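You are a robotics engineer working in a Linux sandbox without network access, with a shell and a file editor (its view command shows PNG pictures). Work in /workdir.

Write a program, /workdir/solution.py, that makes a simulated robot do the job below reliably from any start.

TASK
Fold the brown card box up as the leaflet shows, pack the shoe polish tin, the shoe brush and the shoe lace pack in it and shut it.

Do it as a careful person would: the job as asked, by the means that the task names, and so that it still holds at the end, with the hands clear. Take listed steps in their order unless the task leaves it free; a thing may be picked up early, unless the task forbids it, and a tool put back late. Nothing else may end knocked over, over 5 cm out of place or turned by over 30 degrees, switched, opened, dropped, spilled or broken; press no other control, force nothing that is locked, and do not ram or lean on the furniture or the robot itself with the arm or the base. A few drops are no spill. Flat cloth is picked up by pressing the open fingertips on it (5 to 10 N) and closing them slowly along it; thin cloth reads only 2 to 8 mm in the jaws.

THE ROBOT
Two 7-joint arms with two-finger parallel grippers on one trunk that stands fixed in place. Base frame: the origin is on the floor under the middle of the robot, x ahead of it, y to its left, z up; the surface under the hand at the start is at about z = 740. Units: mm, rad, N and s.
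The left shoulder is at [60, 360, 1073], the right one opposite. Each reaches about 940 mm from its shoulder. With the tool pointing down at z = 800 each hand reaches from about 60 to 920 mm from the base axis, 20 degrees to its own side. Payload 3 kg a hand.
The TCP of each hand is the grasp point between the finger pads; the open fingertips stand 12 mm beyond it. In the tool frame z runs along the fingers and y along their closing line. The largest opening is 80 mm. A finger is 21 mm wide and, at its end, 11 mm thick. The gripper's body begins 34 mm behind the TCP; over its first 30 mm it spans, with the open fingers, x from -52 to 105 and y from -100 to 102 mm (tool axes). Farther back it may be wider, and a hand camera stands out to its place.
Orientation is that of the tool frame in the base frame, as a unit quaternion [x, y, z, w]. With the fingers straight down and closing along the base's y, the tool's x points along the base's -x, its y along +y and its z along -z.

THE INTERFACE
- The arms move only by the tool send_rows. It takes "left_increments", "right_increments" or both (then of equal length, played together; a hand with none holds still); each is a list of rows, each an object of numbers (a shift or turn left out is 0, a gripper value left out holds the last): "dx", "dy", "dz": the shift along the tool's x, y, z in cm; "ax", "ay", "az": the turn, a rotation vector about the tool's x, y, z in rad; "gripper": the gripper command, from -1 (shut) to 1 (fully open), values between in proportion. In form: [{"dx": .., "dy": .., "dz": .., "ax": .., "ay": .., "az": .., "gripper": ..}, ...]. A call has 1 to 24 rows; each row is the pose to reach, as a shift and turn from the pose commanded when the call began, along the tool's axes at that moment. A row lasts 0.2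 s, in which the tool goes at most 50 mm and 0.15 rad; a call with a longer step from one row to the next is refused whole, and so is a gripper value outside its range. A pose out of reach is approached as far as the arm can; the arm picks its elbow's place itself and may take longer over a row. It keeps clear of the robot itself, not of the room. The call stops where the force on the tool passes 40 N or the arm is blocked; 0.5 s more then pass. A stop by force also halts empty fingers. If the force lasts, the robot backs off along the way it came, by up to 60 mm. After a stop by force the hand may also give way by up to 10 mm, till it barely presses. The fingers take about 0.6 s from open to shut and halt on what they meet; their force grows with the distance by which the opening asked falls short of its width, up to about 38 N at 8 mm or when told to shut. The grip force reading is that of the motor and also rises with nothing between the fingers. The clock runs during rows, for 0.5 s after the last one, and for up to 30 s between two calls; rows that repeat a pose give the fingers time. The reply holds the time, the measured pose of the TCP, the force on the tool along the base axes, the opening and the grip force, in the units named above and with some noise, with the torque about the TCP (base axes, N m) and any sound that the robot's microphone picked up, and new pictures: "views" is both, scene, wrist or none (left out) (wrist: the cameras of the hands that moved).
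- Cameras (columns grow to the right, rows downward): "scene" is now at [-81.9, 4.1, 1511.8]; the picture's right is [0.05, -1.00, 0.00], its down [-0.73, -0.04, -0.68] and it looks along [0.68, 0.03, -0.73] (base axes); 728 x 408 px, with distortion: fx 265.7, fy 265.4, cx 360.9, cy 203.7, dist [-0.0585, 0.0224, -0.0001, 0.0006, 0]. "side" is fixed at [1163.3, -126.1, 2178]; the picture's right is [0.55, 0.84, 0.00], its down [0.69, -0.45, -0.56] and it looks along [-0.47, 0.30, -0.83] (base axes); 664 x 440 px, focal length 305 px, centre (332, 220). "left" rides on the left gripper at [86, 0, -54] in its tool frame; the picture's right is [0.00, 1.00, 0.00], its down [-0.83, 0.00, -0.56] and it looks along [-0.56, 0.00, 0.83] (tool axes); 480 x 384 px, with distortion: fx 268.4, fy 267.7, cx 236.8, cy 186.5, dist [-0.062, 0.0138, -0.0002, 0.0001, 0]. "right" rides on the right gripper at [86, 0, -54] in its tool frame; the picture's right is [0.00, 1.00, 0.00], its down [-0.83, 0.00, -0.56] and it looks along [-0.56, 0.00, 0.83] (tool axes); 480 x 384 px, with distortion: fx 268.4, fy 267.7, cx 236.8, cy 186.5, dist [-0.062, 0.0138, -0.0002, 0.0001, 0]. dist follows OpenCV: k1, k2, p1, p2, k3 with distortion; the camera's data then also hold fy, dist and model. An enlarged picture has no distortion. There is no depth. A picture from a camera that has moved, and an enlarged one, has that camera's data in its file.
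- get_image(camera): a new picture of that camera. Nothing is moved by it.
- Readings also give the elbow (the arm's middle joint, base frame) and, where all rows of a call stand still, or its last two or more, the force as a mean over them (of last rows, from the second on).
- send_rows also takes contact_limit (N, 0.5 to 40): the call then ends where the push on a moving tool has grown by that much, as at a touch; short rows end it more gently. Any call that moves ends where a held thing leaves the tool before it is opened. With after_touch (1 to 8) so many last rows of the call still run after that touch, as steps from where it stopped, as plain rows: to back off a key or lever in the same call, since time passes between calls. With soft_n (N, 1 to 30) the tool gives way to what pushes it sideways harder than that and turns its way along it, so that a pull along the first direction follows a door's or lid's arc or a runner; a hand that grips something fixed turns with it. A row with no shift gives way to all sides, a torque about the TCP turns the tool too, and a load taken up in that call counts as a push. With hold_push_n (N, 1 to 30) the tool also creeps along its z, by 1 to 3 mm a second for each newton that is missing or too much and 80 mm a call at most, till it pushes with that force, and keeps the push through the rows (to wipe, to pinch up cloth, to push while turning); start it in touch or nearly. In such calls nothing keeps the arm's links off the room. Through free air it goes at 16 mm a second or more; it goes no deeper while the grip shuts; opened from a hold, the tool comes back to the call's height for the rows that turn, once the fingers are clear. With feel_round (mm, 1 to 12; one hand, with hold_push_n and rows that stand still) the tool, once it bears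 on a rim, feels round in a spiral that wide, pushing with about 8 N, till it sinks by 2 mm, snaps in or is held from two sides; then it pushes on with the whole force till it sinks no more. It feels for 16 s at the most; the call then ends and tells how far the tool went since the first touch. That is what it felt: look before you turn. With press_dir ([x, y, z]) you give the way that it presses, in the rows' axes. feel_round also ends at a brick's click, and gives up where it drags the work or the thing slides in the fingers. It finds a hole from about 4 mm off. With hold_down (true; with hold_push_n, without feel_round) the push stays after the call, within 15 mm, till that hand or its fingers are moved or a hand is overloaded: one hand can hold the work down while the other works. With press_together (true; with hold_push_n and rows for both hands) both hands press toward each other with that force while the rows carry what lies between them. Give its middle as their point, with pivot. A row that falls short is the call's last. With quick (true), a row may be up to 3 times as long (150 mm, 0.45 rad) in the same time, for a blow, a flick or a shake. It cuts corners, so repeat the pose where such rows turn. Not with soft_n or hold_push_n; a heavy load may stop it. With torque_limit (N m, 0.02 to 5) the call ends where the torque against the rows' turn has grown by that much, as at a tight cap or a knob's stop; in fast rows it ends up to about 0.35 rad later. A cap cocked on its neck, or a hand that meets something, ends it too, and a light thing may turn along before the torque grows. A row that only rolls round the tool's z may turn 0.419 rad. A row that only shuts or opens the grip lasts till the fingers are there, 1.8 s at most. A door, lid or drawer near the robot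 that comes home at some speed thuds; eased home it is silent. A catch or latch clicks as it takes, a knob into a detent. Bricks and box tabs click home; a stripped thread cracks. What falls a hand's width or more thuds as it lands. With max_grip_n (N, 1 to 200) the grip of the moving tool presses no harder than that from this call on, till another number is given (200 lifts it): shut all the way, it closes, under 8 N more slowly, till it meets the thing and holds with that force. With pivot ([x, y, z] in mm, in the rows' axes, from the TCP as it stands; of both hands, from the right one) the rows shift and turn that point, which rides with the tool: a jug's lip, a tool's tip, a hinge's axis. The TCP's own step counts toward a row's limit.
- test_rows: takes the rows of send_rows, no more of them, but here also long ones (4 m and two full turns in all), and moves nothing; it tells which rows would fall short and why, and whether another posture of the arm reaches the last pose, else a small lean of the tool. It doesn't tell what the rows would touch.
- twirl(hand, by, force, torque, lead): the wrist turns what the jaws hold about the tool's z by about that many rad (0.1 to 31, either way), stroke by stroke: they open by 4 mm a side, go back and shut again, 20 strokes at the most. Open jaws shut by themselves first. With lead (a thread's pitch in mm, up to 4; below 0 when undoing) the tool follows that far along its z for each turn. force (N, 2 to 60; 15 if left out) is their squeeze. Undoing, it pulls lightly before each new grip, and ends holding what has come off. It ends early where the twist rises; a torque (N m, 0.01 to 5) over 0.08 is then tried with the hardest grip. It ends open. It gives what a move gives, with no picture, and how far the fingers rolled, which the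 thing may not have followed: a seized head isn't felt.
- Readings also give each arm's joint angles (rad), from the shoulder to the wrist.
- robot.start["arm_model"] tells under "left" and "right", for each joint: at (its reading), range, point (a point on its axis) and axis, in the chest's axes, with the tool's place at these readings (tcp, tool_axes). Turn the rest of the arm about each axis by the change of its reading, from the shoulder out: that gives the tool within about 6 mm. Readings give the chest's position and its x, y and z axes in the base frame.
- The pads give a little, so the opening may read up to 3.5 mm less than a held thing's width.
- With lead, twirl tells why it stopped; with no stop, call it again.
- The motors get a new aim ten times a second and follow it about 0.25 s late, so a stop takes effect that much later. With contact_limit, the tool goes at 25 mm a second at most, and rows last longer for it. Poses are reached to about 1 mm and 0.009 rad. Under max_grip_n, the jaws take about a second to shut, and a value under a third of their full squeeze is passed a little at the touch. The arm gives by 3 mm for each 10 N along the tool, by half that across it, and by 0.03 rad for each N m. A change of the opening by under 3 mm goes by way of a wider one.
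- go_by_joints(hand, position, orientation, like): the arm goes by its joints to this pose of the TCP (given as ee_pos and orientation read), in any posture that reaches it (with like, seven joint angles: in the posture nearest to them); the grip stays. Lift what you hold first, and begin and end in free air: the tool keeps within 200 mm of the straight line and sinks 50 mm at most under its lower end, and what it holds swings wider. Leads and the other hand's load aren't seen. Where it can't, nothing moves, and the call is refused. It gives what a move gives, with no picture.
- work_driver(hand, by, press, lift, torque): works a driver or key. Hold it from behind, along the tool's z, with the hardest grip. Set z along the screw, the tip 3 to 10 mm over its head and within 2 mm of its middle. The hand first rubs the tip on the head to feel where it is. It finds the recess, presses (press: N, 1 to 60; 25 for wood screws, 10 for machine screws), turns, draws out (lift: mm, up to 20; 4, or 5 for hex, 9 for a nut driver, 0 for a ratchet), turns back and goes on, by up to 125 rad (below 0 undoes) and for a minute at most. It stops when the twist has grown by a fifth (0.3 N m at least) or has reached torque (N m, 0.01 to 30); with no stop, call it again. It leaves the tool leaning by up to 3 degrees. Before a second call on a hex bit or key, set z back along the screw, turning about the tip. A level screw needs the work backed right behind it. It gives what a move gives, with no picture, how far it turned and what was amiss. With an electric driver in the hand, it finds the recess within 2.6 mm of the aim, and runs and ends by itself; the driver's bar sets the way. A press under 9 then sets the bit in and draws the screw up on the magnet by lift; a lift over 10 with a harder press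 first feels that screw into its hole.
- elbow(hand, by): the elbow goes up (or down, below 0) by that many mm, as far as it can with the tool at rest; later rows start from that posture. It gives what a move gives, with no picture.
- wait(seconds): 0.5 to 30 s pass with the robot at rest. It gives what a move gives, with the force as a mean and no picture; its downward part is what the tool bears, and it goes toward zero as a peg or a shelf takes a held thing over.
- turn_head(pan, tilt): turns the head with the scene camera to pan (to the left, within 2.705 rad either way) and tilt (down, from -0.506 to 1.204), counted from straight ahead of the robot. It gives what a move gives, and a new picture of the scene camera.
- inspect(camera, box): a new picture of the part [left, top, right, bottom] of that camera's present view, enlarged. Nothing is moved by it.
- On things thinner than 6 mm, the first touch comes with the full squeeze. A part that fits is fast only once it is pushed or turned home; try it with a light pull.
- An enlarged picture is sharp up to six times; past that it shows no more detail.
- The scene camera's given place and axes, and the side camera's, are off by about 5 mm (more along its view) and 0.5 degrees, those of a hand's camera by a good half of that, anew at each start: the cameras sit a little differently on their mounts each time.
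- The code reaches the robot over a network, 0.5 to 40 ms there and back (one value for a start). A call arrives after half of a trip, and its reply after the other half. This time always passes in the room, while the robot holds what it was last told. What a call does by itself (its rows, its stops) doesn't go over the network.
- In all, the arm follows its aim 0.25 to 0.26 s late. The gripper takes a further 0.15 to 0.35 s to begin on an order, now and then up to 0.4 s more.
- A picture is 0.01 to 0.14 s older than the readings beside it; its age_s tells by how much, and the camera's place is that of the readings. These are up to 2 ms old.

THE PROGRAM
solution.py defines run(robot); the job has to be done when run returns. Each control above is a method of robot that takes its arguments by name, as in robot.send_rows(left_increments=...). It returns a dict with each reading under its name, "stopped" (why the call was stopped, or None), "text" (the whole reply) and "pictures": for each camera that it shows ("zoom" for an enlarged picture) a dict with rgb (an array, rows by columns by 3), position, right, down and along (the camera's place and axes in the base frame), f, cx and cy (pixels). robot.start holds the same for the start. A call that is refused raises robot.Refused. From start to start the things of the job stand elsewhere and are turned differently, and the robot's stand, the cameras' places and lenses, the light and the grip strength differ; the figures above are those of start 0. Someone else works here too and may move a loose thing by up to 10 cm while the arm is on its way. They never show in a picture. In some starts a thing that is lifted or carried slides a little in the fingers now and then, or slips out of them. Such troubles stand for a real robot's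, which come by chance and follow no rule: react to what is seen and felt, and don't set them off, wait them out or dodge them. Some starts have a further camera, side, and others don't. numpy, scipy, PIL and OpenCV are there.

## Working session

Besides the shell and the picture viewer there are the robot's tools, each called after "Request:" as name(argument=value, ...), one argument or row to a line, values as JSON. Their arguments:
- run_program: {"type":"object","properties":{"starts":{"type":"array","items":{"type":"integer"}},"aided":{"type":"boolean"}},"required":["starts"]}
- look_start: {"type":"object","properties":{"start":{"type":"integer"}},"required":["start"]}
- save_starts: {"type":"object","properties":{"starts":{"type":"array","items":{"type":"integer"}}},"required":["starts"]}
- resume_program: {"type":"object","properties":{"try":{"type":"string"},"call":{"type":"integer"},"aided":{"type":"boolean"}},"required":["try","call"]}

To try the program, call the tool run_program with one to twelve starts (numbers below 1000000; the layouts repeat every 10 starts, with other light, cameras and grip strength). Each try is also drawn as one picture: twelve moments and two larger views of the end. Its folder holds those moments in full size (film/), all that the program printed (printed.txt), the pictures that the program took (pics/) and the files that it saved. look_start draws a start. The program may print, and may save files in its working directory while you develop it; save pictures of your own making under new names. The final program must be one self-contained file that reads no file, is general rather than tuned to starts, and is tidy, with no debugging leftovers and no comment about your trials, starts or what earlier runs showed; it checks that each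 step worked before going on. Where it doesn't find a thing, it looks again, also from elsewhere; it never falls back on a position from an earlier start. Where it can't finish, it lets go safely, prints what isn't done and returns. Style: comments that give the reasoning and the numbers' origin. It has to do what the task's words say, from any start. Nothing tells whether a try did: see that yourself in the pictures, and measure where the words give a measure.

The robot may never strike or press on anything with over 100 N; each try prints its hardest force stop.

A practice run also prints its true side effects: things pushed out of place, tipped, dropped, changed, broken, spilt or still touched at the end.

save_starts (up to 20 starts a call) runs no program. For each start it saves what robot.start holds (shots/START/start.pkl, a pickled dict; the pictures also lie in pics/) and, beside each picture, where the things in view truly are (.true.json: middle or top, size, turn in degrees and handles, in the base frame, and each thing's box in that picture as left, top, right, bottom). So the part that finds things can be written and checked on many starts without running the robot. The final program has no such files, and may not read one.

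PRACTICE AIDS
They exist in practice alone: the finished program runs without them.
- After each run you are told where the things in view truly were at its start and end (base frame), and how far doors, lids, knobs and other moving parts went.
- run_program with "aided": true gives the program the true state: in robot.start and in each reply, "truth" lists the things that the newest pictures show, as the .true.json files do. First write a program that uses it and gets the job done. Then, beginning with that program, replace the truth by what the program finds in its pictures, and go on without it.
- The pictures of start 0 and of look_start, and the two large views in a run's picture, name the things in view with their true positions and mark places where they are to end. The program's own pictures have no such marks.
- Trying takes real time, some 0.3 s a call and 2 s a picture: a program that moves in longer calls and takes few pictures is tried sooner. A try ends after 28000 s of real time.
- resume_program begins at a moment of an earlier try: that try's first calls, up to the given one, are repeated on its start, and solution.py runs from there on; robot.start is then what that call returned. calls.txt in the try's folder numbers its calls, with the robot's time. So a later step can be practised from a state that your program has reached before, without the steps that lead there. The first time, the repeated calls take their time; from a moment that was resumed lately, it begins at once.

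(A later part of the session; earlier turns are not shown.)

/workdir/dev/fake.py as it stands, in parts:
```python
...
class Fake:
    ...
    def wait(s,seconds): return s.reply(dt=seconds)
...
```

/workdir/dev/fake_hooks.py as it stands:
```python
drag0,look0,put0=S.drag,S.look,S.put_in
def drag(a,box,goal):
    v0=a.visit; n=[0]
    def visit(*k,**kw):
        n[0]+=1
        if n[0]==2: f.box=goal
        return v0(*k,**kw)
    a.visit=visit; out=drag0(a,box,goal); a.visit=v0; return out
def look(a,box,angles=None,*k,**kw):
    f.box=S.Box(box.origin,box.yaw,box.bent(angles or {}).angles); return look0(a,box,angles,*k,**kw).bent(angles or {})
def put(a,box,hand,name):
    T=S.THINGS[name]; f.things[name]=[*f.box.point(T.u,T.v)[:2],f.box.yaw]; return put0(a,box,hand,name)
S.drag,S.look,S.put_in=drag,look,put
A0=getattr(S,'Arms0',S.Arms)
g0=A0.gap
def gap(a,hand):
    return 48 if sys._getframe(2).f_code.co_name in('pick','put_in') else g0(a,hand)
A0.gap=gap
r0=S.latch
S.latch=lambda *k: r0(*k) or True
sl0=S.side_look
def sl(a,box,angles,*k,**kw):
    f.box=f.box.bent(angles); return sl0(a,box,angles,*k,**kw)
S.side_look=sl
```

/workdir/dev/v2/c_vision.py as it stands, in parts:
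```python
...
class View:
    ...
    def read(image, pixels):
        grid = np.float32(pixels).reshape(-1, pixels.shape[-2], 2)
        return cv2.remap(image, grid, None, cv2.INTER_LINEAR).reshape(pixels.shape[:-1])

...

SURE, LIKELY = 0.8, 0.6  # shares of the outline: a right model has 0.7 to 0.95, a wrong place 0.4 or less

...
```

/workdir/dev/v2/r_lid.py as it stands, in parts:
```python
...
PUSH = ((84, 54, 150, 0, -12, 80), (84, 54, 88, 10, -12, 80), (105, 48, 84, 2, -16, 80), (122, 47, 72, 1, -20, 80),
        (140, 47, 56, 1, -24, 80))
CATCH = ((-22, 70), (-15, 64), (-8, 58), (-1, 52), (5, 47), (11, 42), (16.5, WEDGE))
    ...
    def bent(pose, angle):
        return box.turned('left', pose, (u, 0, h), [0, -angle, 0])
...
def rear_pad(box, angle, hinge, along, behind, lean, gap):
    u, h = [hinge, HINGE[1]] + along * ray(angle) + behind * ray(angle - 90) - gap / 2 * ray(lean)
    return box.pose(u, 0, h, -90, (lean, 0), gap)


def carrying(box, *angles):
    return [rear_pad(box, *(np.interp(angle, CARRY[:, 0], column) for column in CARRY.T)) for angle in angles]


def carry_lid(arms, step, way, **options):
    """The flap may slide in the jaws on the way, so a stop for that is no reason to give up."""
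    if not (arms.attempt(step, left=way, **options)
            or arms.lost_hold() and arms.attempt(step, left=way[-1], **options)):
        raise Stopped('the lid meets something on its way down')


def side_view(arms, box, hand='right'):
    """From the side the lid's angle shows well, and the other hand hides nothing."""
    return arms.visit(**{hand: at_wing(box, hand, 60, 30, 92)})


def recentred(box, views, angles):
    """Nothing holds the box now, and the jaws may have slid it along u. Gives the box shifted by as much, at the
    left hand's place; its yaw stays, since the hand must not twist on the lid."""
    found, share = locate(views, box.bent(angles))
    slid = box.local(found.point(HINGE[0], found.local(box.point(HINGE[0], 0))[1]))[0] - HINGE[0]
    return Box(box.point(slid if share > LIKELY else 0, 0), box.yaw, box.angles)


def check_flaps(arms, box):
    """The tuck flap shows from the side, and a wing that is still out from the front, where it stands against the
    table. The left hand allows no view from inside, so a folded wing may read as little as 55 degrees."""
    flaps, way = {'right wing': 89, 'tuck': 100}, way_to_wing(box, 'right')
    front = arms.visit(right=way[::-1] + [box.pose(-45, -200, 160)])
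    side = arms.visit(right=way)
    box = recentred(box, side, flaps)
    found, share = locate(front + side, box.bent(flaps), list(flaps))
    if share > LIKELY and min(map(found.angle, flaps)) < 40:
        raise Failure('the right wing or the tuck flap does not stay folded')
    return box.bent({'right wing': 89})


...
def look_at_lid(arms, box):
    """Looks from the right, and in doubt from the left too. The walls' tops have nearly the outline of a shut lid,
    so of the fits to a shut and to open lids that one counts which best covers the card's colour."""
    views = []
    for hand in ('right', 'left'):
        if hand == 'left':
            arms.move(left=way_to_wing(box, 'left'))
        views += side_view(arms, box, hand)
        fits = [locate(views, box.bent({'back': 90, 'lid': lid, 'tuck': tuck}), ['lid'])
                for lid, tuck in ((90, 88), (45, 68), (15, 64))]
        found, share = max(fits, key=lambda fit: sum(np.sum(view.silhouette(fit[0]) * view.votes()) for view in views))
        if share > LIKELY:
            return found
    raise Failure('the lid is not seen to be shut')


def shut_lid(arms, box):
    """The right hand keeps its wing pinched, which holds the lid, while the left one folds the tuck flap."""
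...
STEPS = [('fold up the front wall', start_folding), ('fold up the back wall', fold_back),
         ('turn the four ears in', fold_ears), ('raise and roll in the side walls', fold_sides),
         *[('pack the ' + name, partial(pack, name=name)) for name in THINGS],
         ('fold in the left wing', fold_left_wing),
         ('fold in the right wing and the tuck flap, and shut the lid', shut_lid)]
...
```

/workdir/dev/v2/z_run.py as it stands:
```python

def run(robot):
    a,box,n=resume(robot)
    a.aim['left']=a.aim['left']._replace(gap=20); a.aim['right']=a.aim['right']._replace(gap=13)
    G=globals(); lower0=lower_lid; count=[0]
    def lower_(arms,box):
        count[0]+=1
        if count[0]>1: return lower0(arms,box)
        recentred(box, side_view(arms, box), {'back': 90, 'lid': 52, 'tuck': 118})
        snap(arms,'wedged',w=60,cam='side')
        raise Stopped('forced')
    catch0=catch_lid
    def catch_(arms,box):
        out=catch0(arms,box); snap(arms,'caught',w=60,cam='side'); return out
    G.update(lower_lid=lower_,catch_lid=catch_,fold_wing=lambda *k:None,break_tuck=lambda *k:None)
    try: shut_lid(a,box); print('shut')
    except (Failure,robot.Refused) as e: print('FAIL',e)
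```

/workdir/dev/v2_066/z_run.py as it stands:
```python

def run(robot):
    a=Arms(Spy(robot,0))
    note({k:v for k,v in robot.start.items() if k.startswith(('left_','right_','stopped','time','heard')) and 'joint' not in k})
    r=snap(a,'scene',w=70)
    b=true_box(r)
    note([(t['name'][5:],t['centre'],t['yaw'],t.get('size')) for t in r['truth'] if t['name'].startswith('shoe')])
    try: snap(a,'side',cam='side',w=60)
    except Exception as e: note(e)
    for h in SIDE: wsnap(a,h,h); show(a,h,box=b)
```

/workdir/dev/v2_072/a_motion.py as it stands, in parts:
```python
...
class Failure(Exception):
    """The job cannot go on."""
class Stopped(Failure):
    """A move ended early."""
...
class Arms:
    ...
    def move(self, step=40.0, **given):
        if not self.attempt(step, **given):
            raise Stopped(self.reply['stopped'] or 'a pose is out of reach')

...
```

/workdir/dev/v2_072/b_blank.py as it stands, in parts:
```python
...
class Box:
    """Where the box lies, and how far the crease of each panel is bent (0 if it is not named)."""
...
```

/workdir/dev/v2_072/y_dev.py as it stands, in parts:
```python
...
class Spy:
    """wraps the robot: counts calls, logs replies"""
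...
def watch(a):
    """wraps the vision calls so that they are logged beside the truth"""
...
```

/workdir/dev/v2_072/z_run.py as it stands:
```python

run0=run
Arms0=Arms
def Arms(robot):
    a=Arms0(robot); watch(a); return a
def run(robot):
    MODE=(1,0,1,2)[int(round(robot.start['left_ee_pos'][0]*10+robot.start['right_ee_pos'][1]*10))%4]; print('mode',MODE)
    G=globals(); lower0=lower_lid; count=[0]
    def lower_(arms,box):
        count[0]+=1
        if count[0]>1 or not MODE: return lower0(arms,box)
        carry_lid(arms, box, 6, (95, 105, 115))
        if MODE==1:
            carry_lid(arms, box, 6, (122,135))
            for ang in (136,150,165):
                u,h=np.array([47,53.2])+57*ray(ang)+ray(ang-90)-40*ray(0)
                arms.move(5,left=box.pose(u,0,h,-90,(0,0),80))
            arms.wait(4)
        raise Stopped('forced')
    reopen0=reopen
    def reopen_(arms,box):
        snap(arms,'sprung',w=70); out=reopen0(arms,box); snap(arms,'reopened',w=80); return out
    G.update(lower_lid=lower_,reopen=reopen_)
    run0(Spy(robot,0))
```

Request:
resume_program(
  try="072_start116",
  call=245,
  aided=true,
)

```text
start 116: the program ran to its end; ended at 653 s after 22 calls; force stops 0; side effects: none; picture: runs/073_start116/film.png
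truly, at the start (base frame, mm): brown card box middle [654.0, 24.0, 741.0], turned -62.0 degrees; shoe polish tin middle [661.0, 277.0, 749.0], turned -99.0 degrees; brown card box inside top [657.0, 26.0, 742.0], turned -62.0 degrees; shoe brush middle [640.0, -274.0, 751.0], turned -59.0 degrees; shoe lace pack middle [740.0, -285.0, 749.0], turned -90.0 degrees; brown card box left inner wall middle [578.0, 168.0, 741.0], turned to -0.0 degrees (shut 90.0, open 0.0); brown card box left wall top middle [591.0, 144.0, 741.0], turned to -0.0 degrees (shut 90.0, open 0.0); brown card box right front ear middle [635.0, -98.0, 741.0], turned to -0.0 degrees (shut 90.0, open 0.0); brown card box left outer wall middle [604.0, 119.0, 741.0], turned to -0.0 degrees (shut 90.0, open 0.0); brown card box right inner wall middle [729.0, -121.0, 741.0], turned to -0.0 degrees (shut 90.0, open 0.0); brown card box left back ear middle [672.0, 145.0, 741.0], turned to 0.0 degrees (shut 90.0, open 0.0); brown card box right wall top middle [716.0, -96.0, 741.0], turned to -0.0 degrees (shut 90.0, open 0.0); brown card box left front ear middle [543.0, 78.0, 741.0], turned to -0.0 degrees (shut 90.0, open 0.0); brown card box right outer wall middle [703.0, -71.0, 741.0], turned to -0.0 degrees (shut 90.0, open 0.0); brown card box left lid wing middle [744.0, 174.0, 741.0], turned to 0.0 degrees (shut 90.0, open 0.0); brown card box back wall middle [720.0, 58.0, 741.0], turned to -0.0 degrees (shut 90.0, open 0.0)
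truly, at the end (base frame, mm): brown card box middle [597.0, 0.0, 741.0], turned -87.0 degrees; shoe polish tin middle [592.0, 39.0, 751.0], turned -97.0 degrees; brown card box inside top [601.0, 1.0, 742.0], turned -87.0 degrees; shoe brush middle [599.0, -41.0, 753.0], turned -177.0 degrees; shoe lace pack middle [595.0, -6.0, 751.0], turned -177.0 degrees; brown card box right wall top middle [600.0, -78.0, 793.0], turned to 93.6 degrees (shut 90.0, open 0.0); brown card box right back ear middle [674.0, -96.0, 742.0], turned to 1.3 degrees (shut 90.0, open 0.0); brown card box right outer wall middle [600.0, -81.0, 767.0], turned to 89.4 degrees (shut 90.0, open 0.0); brown card box right inner wall middle [600.0, -75.0, 767.0], turned to 85.5 degrees (shut 90.0, open 0.0); brown card box right lid wing middle [750.0, -85.0, 742.0], turned to 1.3 degrees (shut 90.0, open 0.0); brown card box left wall top middle [593.0, 79.0, 793.0], turned to 94.2 degrees (shut 90.0, open 0.0); brown card box right front ear middle [571.0, -79.0, 767.0], turned to 89.4 degrees (shut 90.0, open 0.0); brown card box left front ear middle [564.0, 78.0, 767.0], turned to 89.4 degrees (shut 90.0, open 0.0); brown card box left outer wall middle [593.0, 81.0, 767.0], turned to 89.4 degrees (shut 90.0, open 0.0); brown card box left inner wall middle [593.0, 76.0, 767.0], turned to 85.0 degrees (shut 90.0, open 0.0); brown card box back wall middle [671.0, 4.0, 741.0], turned to 0.2 degrees (shut 90.0, open 0.0)
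truly, parts that move: brown card box left inner wall turns from 90 (shut) to 0 (open) degrees: -0 at the start, -0 to 106.9 on the way, 85 at the end; brown card box left wall top turns from 90 (shut) to 0 (open) degrees: -0 at the start, -0.4 to 102.8 on the way, 94.2 at the end; brown card box right front ear turns from 90 (shut) to 0 (open) degrees: -0 at the start, -0 to 172 on the way, 89.4 at the end; brown card box left outer wall turns from 90 (shut) to 0 (open) degrees: -0 at the start, -0 to 91.6 on the way, 89.4 at the end; brown card box right inner wall turns from 90 (shut) to 0 (open) degrees: -0 at the start, -0 to 108.6 on the way, 85.5 at the end; brown card box left back ear turns from 90 (shut) to 0 (open) degrees: 0 at the start, 0 to 5.3 on the way, 1.2 at the end; brown card box right wall top turns from 90 (shut) to 0 (open) degrees: -0 at the start, -0.2 to 95 on the way, 93.6 at the end; brown card box left front ear turns from 90 (shut) to 0 (open) degrees: -0 at the start, -0 to 163 on the way, 89.4 at the end
shut
```

```bash
cd /workdir; cut -c1-200 runs/073_start116/dev.txt; ls runs/073_start116/pics | tail -8
```

```text
resumed /workdir/runs/072_start116 245 1.8
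[254] t616 ['recentred:3', 'check_flaps:6'] 1.0s box [595.4  -3.5] y5.4 q0.38 err [ 0.4 -1.5] 2.6 fW=86(86) bW=84(0) tuck=100(?) LfE=89(89) LbE=89(?) LoW=90(89) LWt=90(94) LiW=90(85) LLidw=89(?) RfE=8
[254] t616 ['check_flaps:7', 'shut_lid:5'] 6.6s box [595.   -2.3] y3.5 q0.43 err [-0.  -0.3] 0.8 fW=86(86) bW=84(0) tuck=30(?) LfE=89(89) LbE=89(?) LoW=90(89) LWt=90(94) LiW=90(85) LLidw=89(?) RfE=89(
[260] t639 ['recentred:3', 'lower_:3'] 0.8s box [596.5   0.3] y3.2 q0.46 err [-0.5  0.3] 0.5 fW=86(86) bW=90(0) Lid=52(?) tuck=118(?) LfE=89(89) LbE=89(?) LoW=90(89) LWt=90(94) LiW=90(85) LLidw=89(?) 
[262] wedged box[597, 0, 741] y3 t0 LWt=94 LfE=89 LiW=85 LoW=89 RWt=94 RbE=1 RfE=89 RiW=86 RoW=89 fW=86
[267] t653 ['look_at_lid:8', 'shut_lid:12'] 2.1s box [597.    0.1] y3.1 q0.66 err [0.  0.1] 0.3 fW=86(?) bW=90(0) Lid=87(?) tuck=88(?) LfE=89(89) LbE=89(?) LoW=90(89) LWt=90(94) LiW=90(85) LLidw=89(?)
[267] t653 ['look_at_lid:8', 'shut_lid:12'] 1.7s box [597.1  -0.1] y3.5 q0.43 err [ 0.1 -0.1] 0.7 fW=86(?) bW=90(0) Lid=9(?) tuck=68(?) LfE=89(89) LbE=89(?) LoW=90(89) LWt=90(94) LiW=90(85) LLidw=89(?
[267] t653 ['look_at_lid:8', 'shut_lid:12'] 1.5s box [597.1  -0.1] y3.5 q0.43 err [ 0.1 -0.1] 0.7 fW=86(?) bW=90(0) Lid=9(?) tuck=64(?) LfE=89(89) LbE=89(?) LoW=90(89) LWt=90(94) LiW=90(85) LLidw=89(?
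305_right.json
305_right.png
306_side.json
306_side.png
307_zoom.json
307_zoom.png
313_right.json
313_right.png
```

```bash
cd /workdir; python3 - <<'E'
p='dev/v2/r_lid.py'; s=open(p).read()
old='''        if share > LIKELY:
            return found
    raise Failure('the lid is not seen to be shut')'''
new='''        if share > (LIKELY + SURE) / 2:
            return found
    raise Failure('the lid is not seen to be shut')'''
assert old in s; open(p,'w').write(s.replace(old,new))
E
cat > dev/z_run_force.py <<'E'

run0=run
Arms0=Arms
def Arms(robot):
    a=Arms0(robot); watch(a); return a
def run(robot):
    MODE=int(round(robot.start['left_ee_pos'][0]*10+robot.start['right_ee_pos'][1]*10))%3+1; print('mode',MODE)
    G=globals(); lower0=lower_lid; count=[0]
    def lower_(arms,box):
        count[0]+=1
        if count[0]>1: return lower0(arms,box)
        box=recentred(box, side_view(arms, box), {'back': 90, 'lid': 52, 'tuck': 118})
        if MODE==2:   # jaws open too early: the flap comes down outside the wall
            arms.move(10,left=[rear_pad(box, *PUSH[-1][:4], *jaws) for jaws in CATCH[::-1]+((-24,80),) for _ in range(2)])
            arms.move(6,left=[rear_pad(box,ang,47,56,1,-24,80) for ang in (150,165)]); arms.wait(3)
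        if MODE==3:   # stop at the wall's top
            carry_lid(arms, 6, carrying(box, 146,151))
        raise Stopped('forced')
    G.update(lower_lid=lower_)
    run0(Spy(robot,0))
E
cp dev/z_run_force.py dev/v2/z_run.py; sh dev/mk.sh; cat dev/fake.py | head -50
```

```text
"""Kinematic stand-in for the robot, for smoke tests: integrates rows, paints the model box. usage: python3 dev/fake.py [shot]"""
import sys,os,pickle,copy,json,numpy as np,cv2
from scipy.spatial.transform import Rotation as Rot
sys.path.insert(0,'/workdir'); import solution as S
class Refused(Exception): pass
class Fake:
    Refused=Refused
    def __init__(s,shot):
        s.start=pickle.load(open(f'/workdir/shots/{shot}/start.pkl','rb')); s.r={k:copy.deepcopy(v) for k,v in s.start.items() if k!='pictures'}
        J=json.load(open(f'/workdir/shots/{shot}/pics/000_scene.true.json')); J=J if isinstance(J,list) else J.get('things',J)
        b=[t for t in J if t['name']=='brown card box'][0]; s.box=S.Box([*b['centre'][:2],740],b['yaw']+90); s.calls=0; s.pics=0
        s.things={n:[*t['centre'][:2],t['yaw']] for t in J for n in S.THINGS if t['name'].startswith('shoe') and t['name'].endswith(n)}
        s.start['pictures']={h:s.picture(h) for h in S.SIDE}
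    def picture(s,h):
        F=Rot.from_quat(s.r[h+'_orientation']).as_matrix(); p=dict(s.start['pictures'][h]); s.pics+=1
        p.update(position=np.array(s.r[h+'_ee_pos'])+F@[86,0,-54],right=F@[0,1,0],down=F@[-.829,0,-.559],along=F@[-.559,0,.829])
        v=S.View(p,h,np.zeros(6),{}); im=np.full(p['rgb'].shape,(150,140,125),np.uint8)
        def paint(P,c):
            P=np.array(P,float); P=np.concatenate([np.linspace(a,b,12) for a,b in zip(P,np.roll(P,-1,0))]); L=v.local(P); L[:,2]=np.maximum(L[:,2],.3*np.linalg.norm(L,axis=1))
            cv2.fillPoly(im,[np.int32(v.lens(L)*16)],c,cv2.LINE_AA,4)
        paint([(510,-480,740),(960,-480,740),(960,480,740),(510,480,740)],(115,125,140))
        def things():
          for n,(x,y,yaw) in s.things.items():
            t=S.SHAPES[n][0] if n!='tin' else S.Shape(50,50,25,0,19); a=np.arange(0,360,15.)+7.5
            o=np.c_[(t.length/2-t.corner)*np.sign(S.cosd(a))+t.corner*S.cosd(a),(t.width/2-t.corner)*np.sign(S.sind(a))+t.corner*S.sind(a),0*a]@S.turn([0,0,yaw]).T
            for z in np.linspace(t.low,t.high,8): paint(o+[x,y,740+z],{'tin':(25,25,25),'brush':(160,110,60),'lace pack':(200,50,50)}[n])
            if n=='tin': paint(o*21.5/25+[x,y,759],(200,160,60)); paint(o*19.5/25+[x,y,759],(25,25,25))
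        L=[(np.c_[o,np.zeros(len(o))]@sp.T+sh,sp) for (_,_,_,o),sp,sh in zip(S.PANELS.values(),*s.box.panels())]
        for P,sp in sorted(L,key=lambda x:-np.linalg.norm(x[0].mean(0)-v.position)): paint(P,tuple(int(c*(.75+.25*sp[:,2]@[.3,.5,.8])) for c in (180,160,137)))
        things(); p['rgb']=im; return p
    def reply(s,cams=(),dt=0):
        s.calls+=1; s.r['time_s']+=dt
        return {**copy.deepcopy(s.r),'stopped':None,'text':'','pictures':{h:s.picture(h) for h in cams},'truth':[]}
    def send_rows(s,views=None,**k):
        hands=[h for h in S.SIDE if h+'_increments' in k]
        assert len({len(k[h+'_increments']) for h in hands})==1
        for h in hands:
            rows=k[h+'_increments']; assert 1<=len(rows)<=24; json.dumps(rows,allow_nan=False)
            F=Rot.from_quat(s.r[h+'_orientation']); P=np.array(s.r[h+'_ee_pos']); d0=np.zeros(3); r0=Rot.identity()
            for w in rows:
                d=10*np.array([w['dx'],w['dy'],w['dz']]); r=Rot.from_rotvec([w['ax'],w['ay'],w['az']])
                assert np.linalg.norm(d-d0)<=50 and (r0.inv()*r).magnitude()<=.15,(np.linalg.norm(d-d0),(r0.inv()*r).magnitude()); d0,r0=d,r
                if 'gripper' in w: s.r[h+'_finger_gap']=40*(w['gripper']+1)
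            s.r[h+'_ee_pos']=P+F.apply(d); s.r[h+'_orientation']=(F*r).as_quat()
            tip=s.r[h+'_ee_pos'][2]+12*(F*r).as_matrix()[2,2]-740; s.r[h+'_contact_force']=[0,0,2.2*max(0,3-tip)]
        return s.reply(hands if views in('wrist','both') else (),.5+.2*len(rows))
    def wait(s,seconds): return s.reply(dt=seconds)
    def get_image(s,camera): return s.reply([camera])
if __name__=='__main__':
    os.makedirs('/tmp/fake',exist_ok=True); os.chdir('/tmp/fake')
```

```bash
cd /workdir; cat > dev/smoke_lid.py <<'E'
"""runs only the lid code on the kinematic stand-in, with vision stubbed"""
import sys,os; sys.path.insert(0,'/workdir/dev'); sys.path.insert(0,'/workdir')
import fake, solution as S, numpy as np
os.makedirs('/tmp/fake',exist_ok=True); os.chdir('/tmp/fake')
F={'front':86,'back':84}
for sd in S.SIDE: F.update({sd+' outer':90,sd+' top':90,sd+' inner':90,sd+' front ear':89,sd+' back ear':89,sd+' wing':88})
for px in (0,1,2):
    r=fake.Fake(0); box=S.Box([590,0,740],2,F); r.box=box.bent({'back':90,'lid':40,'tuck':66})
    r.start['left_ee_pos']=list(np.array(r.start['left_ee_pos'])+[0.1*px,0,0])
    S.STEPS[:]=[('lid',lambda a,b:S.shut_lid(a,box))]
    keep=S.lower_lid,S.locate,S.spot
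    S.run(r); print(r.calls,r.r['time_s'])
    S.lower_lid,S.locate,S.spot=keep
E
time python3 dev/smoke_lid.py 2>&1 | cut -c1-150 | tail -40
```

```text
mode 3
[18] t42 ['recentred:3', 'check_flaps:6'] 0.6s box [590.4  -0.3] y2.0 q0.54 fW=86(?) bW=84(?) tuck=100(?) LfE=89(?) LbE=89(?) LoW=90(?) LWt=90(?) LiW=
[18] t42 ['check_flaps:7', 'shut_lid:5'] 6.7s box [590.1  -0.2] y1.8 q0.60 fW=86(?) bW=84(?) tuck=33(?) LfE=89(?) LbE=89(?) LoW=90(?) LWt=90(?) LiW=90
Stopped: the right wing or the tuck flap does not stay folded. Not done: lid.
20 47.00000000000001
mode 1
[18] t42 ['recentred:3', 'check_flaps:6'] 0.9s box [590.4  -0.3] y2.0 q0.54 fW=86(?) bW=84(?) tuck=100(?) LfE=89(?) LbE=89(?) LoW=90(?) LWt=90(?) LiW=
[18] t42 ['check_flaps:7', 'shut_lid:5'] 5.6s box [590.1  -0.2] y1.8 q0.60 fW=86(?) bW=84(?) tuck=33(?) LfE=89(?) LbE=89(?) LoW=90(?) LWt=90(?) LiW=90
Stopped: the right wing or the tuck flap does not stay folded. Not done: lid.
20 47.00000000000001
mode 2
[18] t42 ['recentred:3', 'check_flaps:6'] 0.8s box [590.4  -0.3] y2.0 q0.54 fW=86(?) bW=84(?) tuck=100(?) LfE=89(?) LbE=89(?) LoW=90(?) LWt=90(?) LiW=
[18] t42 ['check_flaps:7', 'shut_lid:5'] 6.9s box [590.1  -0.2] y1.8 q0.60 fW=86(?) bW=84(?) tuck=33(?) LfE=89(?) LbE=89(?) LoW=90(?) LWt=90(?) LiW=90
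Stopped: the right wing or the tuck flap does not stay folded. Not done: lid.
20 47.00000000000001
real	0m23.991s
user	0m22.867s
sys	0m1.244s
```

```bash
cd /workdir; python3 - <<'E'
p='dev/v2/r_lid.py'; s=open(p).read()
s=s.replace("if share > (LIKELY + SURE) / 2:","if share > CLEAR:").replace("if share > LIKELY and min(map(found.angle, flaps)) < 40:","if share > CLEAR and min(map(found.angle, flaps)) < 40:")
open(p,'w').write(s)
p='dev/v2/c_vision.py'; s=open(p).read()
old="SURE, LIKELY = 0.8, 0.6  # shares of the outline: a right model has 0.7 to 0.95, a wrong place 0.4 or less"
new="# Shares of the outline: a right model has 0.7 to 0.95, one with a panel wrong about 0.6, a wrong place 0.4 or less.\nSURE, CLEAR, LIKELY = 0.8, 0.7, 0.6"
assert old in s; open(p,'w').write(s.replace(old,new))
E
sh dev/mk.sh; time python3 dev/smoke_lid.py 2>&1 | cut -c1-110 | grep -v "^\[" | tail -40
```

```text
mode 3
Stopped: the lid is not seen to be shut. Not done: lid.
34 80.20000000000002
mode 1
Stopped: the lid is not seen to be shut. Not done: lid.
33 78.9
mode 2
Stopped: the lid is not seen to be shut. Not done: lid.
36 87.30000000000001
real	1m14.451s
user	1m9.164s
sys	0m4.907s
```

```bash
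cd /workdir; sed -i 's/^for px in (0,1,2):/S.CLEAR=0.45; S.check_flaps=lambda a,b:(a.move(right=S.way_to_wing(b,"right")[-1]),b)[1]\nfor px in (2,):/' dev/smoke_lid.py; time python3 dev/smoke_lid.py 2>&1 | cut -c1-210 | sed 's/fW=86(?)//' | tail -40
```

```text
mode 2
[22] t46 ['recentred:3', 'lower_:3'] 0.9s box [590.5  -0.2] y1.8 q0.66  bW=90(?) Lid=52(?) tuck=118(?) LfE=89(?) LbE=89(?) LoW=90(?) LWt=90(?) LiW=90(?) LLidw=88(?) RfE=89(?) RbE=89(?) RoW=90(?) RWt=90(
[30] t66 ['look_at_lid:8', 'shut_lid:12'] 2.3s box [590.5  -0.3] y1.9 q0.58  bW=90(?) Lid=40(?) tuck=88(?) LfE=89(?) LbE=89(?) LoW=90(?) LWt=90(?) LiW=90(?) LLidw=88(?) RfE=89(?) RbE=89(?) RoW=90(?) RWt
[30] t66 ['look_at_lid:8', 'shut_lid:12'] 1.6s box [590.5  -0.3] y1.9 q0.62  bW=90(?) Lid=40(?) tuck=68(?) LfE=89(?) LbE=89(?) LoW=90(?) LWt=90(?) LiW=90(?) LLidw=88(?) RfE=89(?) RbE=89(?) RoW=90(?) RWt
[30] t66 ['look_at_lid:8', 'shut_lid:12'] 1.4s box [590.5  -0.3] y1.9 q0.63  bW=90(?) Lid=40(?) tuck=64(?) LfE=89(?) LbE=89(?) LoW=90(?) LWt=90(?) LiW=90(?) LLidw=88(?) RfE=89(?) RbE=89(?) RoW=90(?) RWt
[33] t77 ['recentred:3', 'catch_lid:5'] 1.1s box [590.5  -0.3] y1.9 q0.64  bW=90(?) Lid=50(?) tuck=65(?) LfE=89(?) LbE=89(?) LoW=90(?) LWt=90(?) LiW=90(?) LLidw=88(?) RfE=89(?) RbE=89(?) RoW=90(?) RWt=9
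[35] t82 ['recentred:3', 'lower_lid:2'] 0.6s box [590.6  -0.3] y1.8 q0.66  bW=90(?) Lid=52(?) tuck=118(?) LfE=89(?) LbE=89(?) LoW=90(?) LWt=90(?) LiW=90(?) LLidw=88(?) RfE=89(?) RbE=89(?) RoW=90(?) RWt=
[51] t115 ['look_at_lid:8', 'shut_lid:12'] 1.9s box [590.5  -0.3] y1.9 q0.58  bW=90(?) Lid=40(?) tuck=88(?) LfE=89(?) LbE=89(?) LoW=90(?) LWt=90(?) LiW=90(?) LLidw=88(?) RfE=89(?) RbE=89(?) RoW=90(?) RW
[51] t115 ['look_at_lid:8', 'shut_lid:12'] 1.8s box [590.5  -0.3] y1.9 q0.63  bW=90(?) Lid=40(?) tuck=68(?) LfE=89(?) LbE=89(?) LoW=90(?) LWt=90(?) LiW=90(?) LLidw=88(?) RfE=89(?) RbE=89(?) RoW=90(?) RW
[51] t115 ['look_at_lid:8', 'shut_lid:12'] 1.5s box [590.5  -0.3] y1.9 q0.63  bW=90(?) Lid=40(?) tuck=64(?) LfE=89(?) LbE=89(?) LoW=90(?) LWt=90(?) LiW=90(?) LLidw=88(?) RfE=89(?) RbE=89(?) RoW=90(?) RW
[54] t125 ['recentred:3', 'catch_lid:5'] 0.8s box [590.5  -0.4] y1.9 q0.65  bW=90(?) Lid=50(?) tuck=65(?) LfE=89(?) LbE=89(?) LoW=90(?) LWt=90(?) LiW=90(?) LLidw=88(?) RfE=89(?) RbE=89(?) RoW=90(?) RWt=
[56] t131 ['recentred:3', 'lower_lid:2'] 0.8s box [590.5  -0.3] y1.8 q0.67  bW=90(?) Lid=52(?) tuck=118(?) LfE=89(?) LbE=89(?) LoW=90(?) LWt=90(?) LiW=90(?) LLidw=88(?) RfE=89(?) RbE=89(?) RoW=90(?) RWt
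[72] t163 ['look_at_lid:8', 'shut_lid:12'] 2.2s box [590.6  -0.4] y1.9 q0.59  bW=90(?) Lid=40(?) tuck=88(?) LfE=89(?) LbE=89(?) LoW=90(?) LWt=90(?) LiW=90(?) LLidw=88(?) RfE=89(?) RbE=89(?) RoW=90(?) RW
[72] t163 ['look_at_lid:8', 'shut_lid:12'] 1.7s box [590.6  -0.4] y1.9 q0.64  bW=90(?) Lid=40(?) tuck=68(?) LfE=89(?) LbE=89(?) LoW=90(?) LWt=90(?) LiW=90(?) LLidw=88(?) RfE=89(?) RbE=89(?) RoW=90(?) RW
[72] t163 ['look_at_lid:8', 'shut_lid:12'] 1.4s box [590.6  -0.4] y1.9 q0.64  bW=90(?) Lid=40(?) tuck=64(?) LfE=89(?) LbE=89(?) LoW=90(?) LWt=90(?) LiW=90(?) LLidw=88(?) RfE=89(?) RbE=89(?) RoW=90(?) RW
Stopped: the lid does not stay shut. Not done: lid.
74 167.70000000000005
real	0m23.287s
user	0m20.685s
sys	0m2.137s
```

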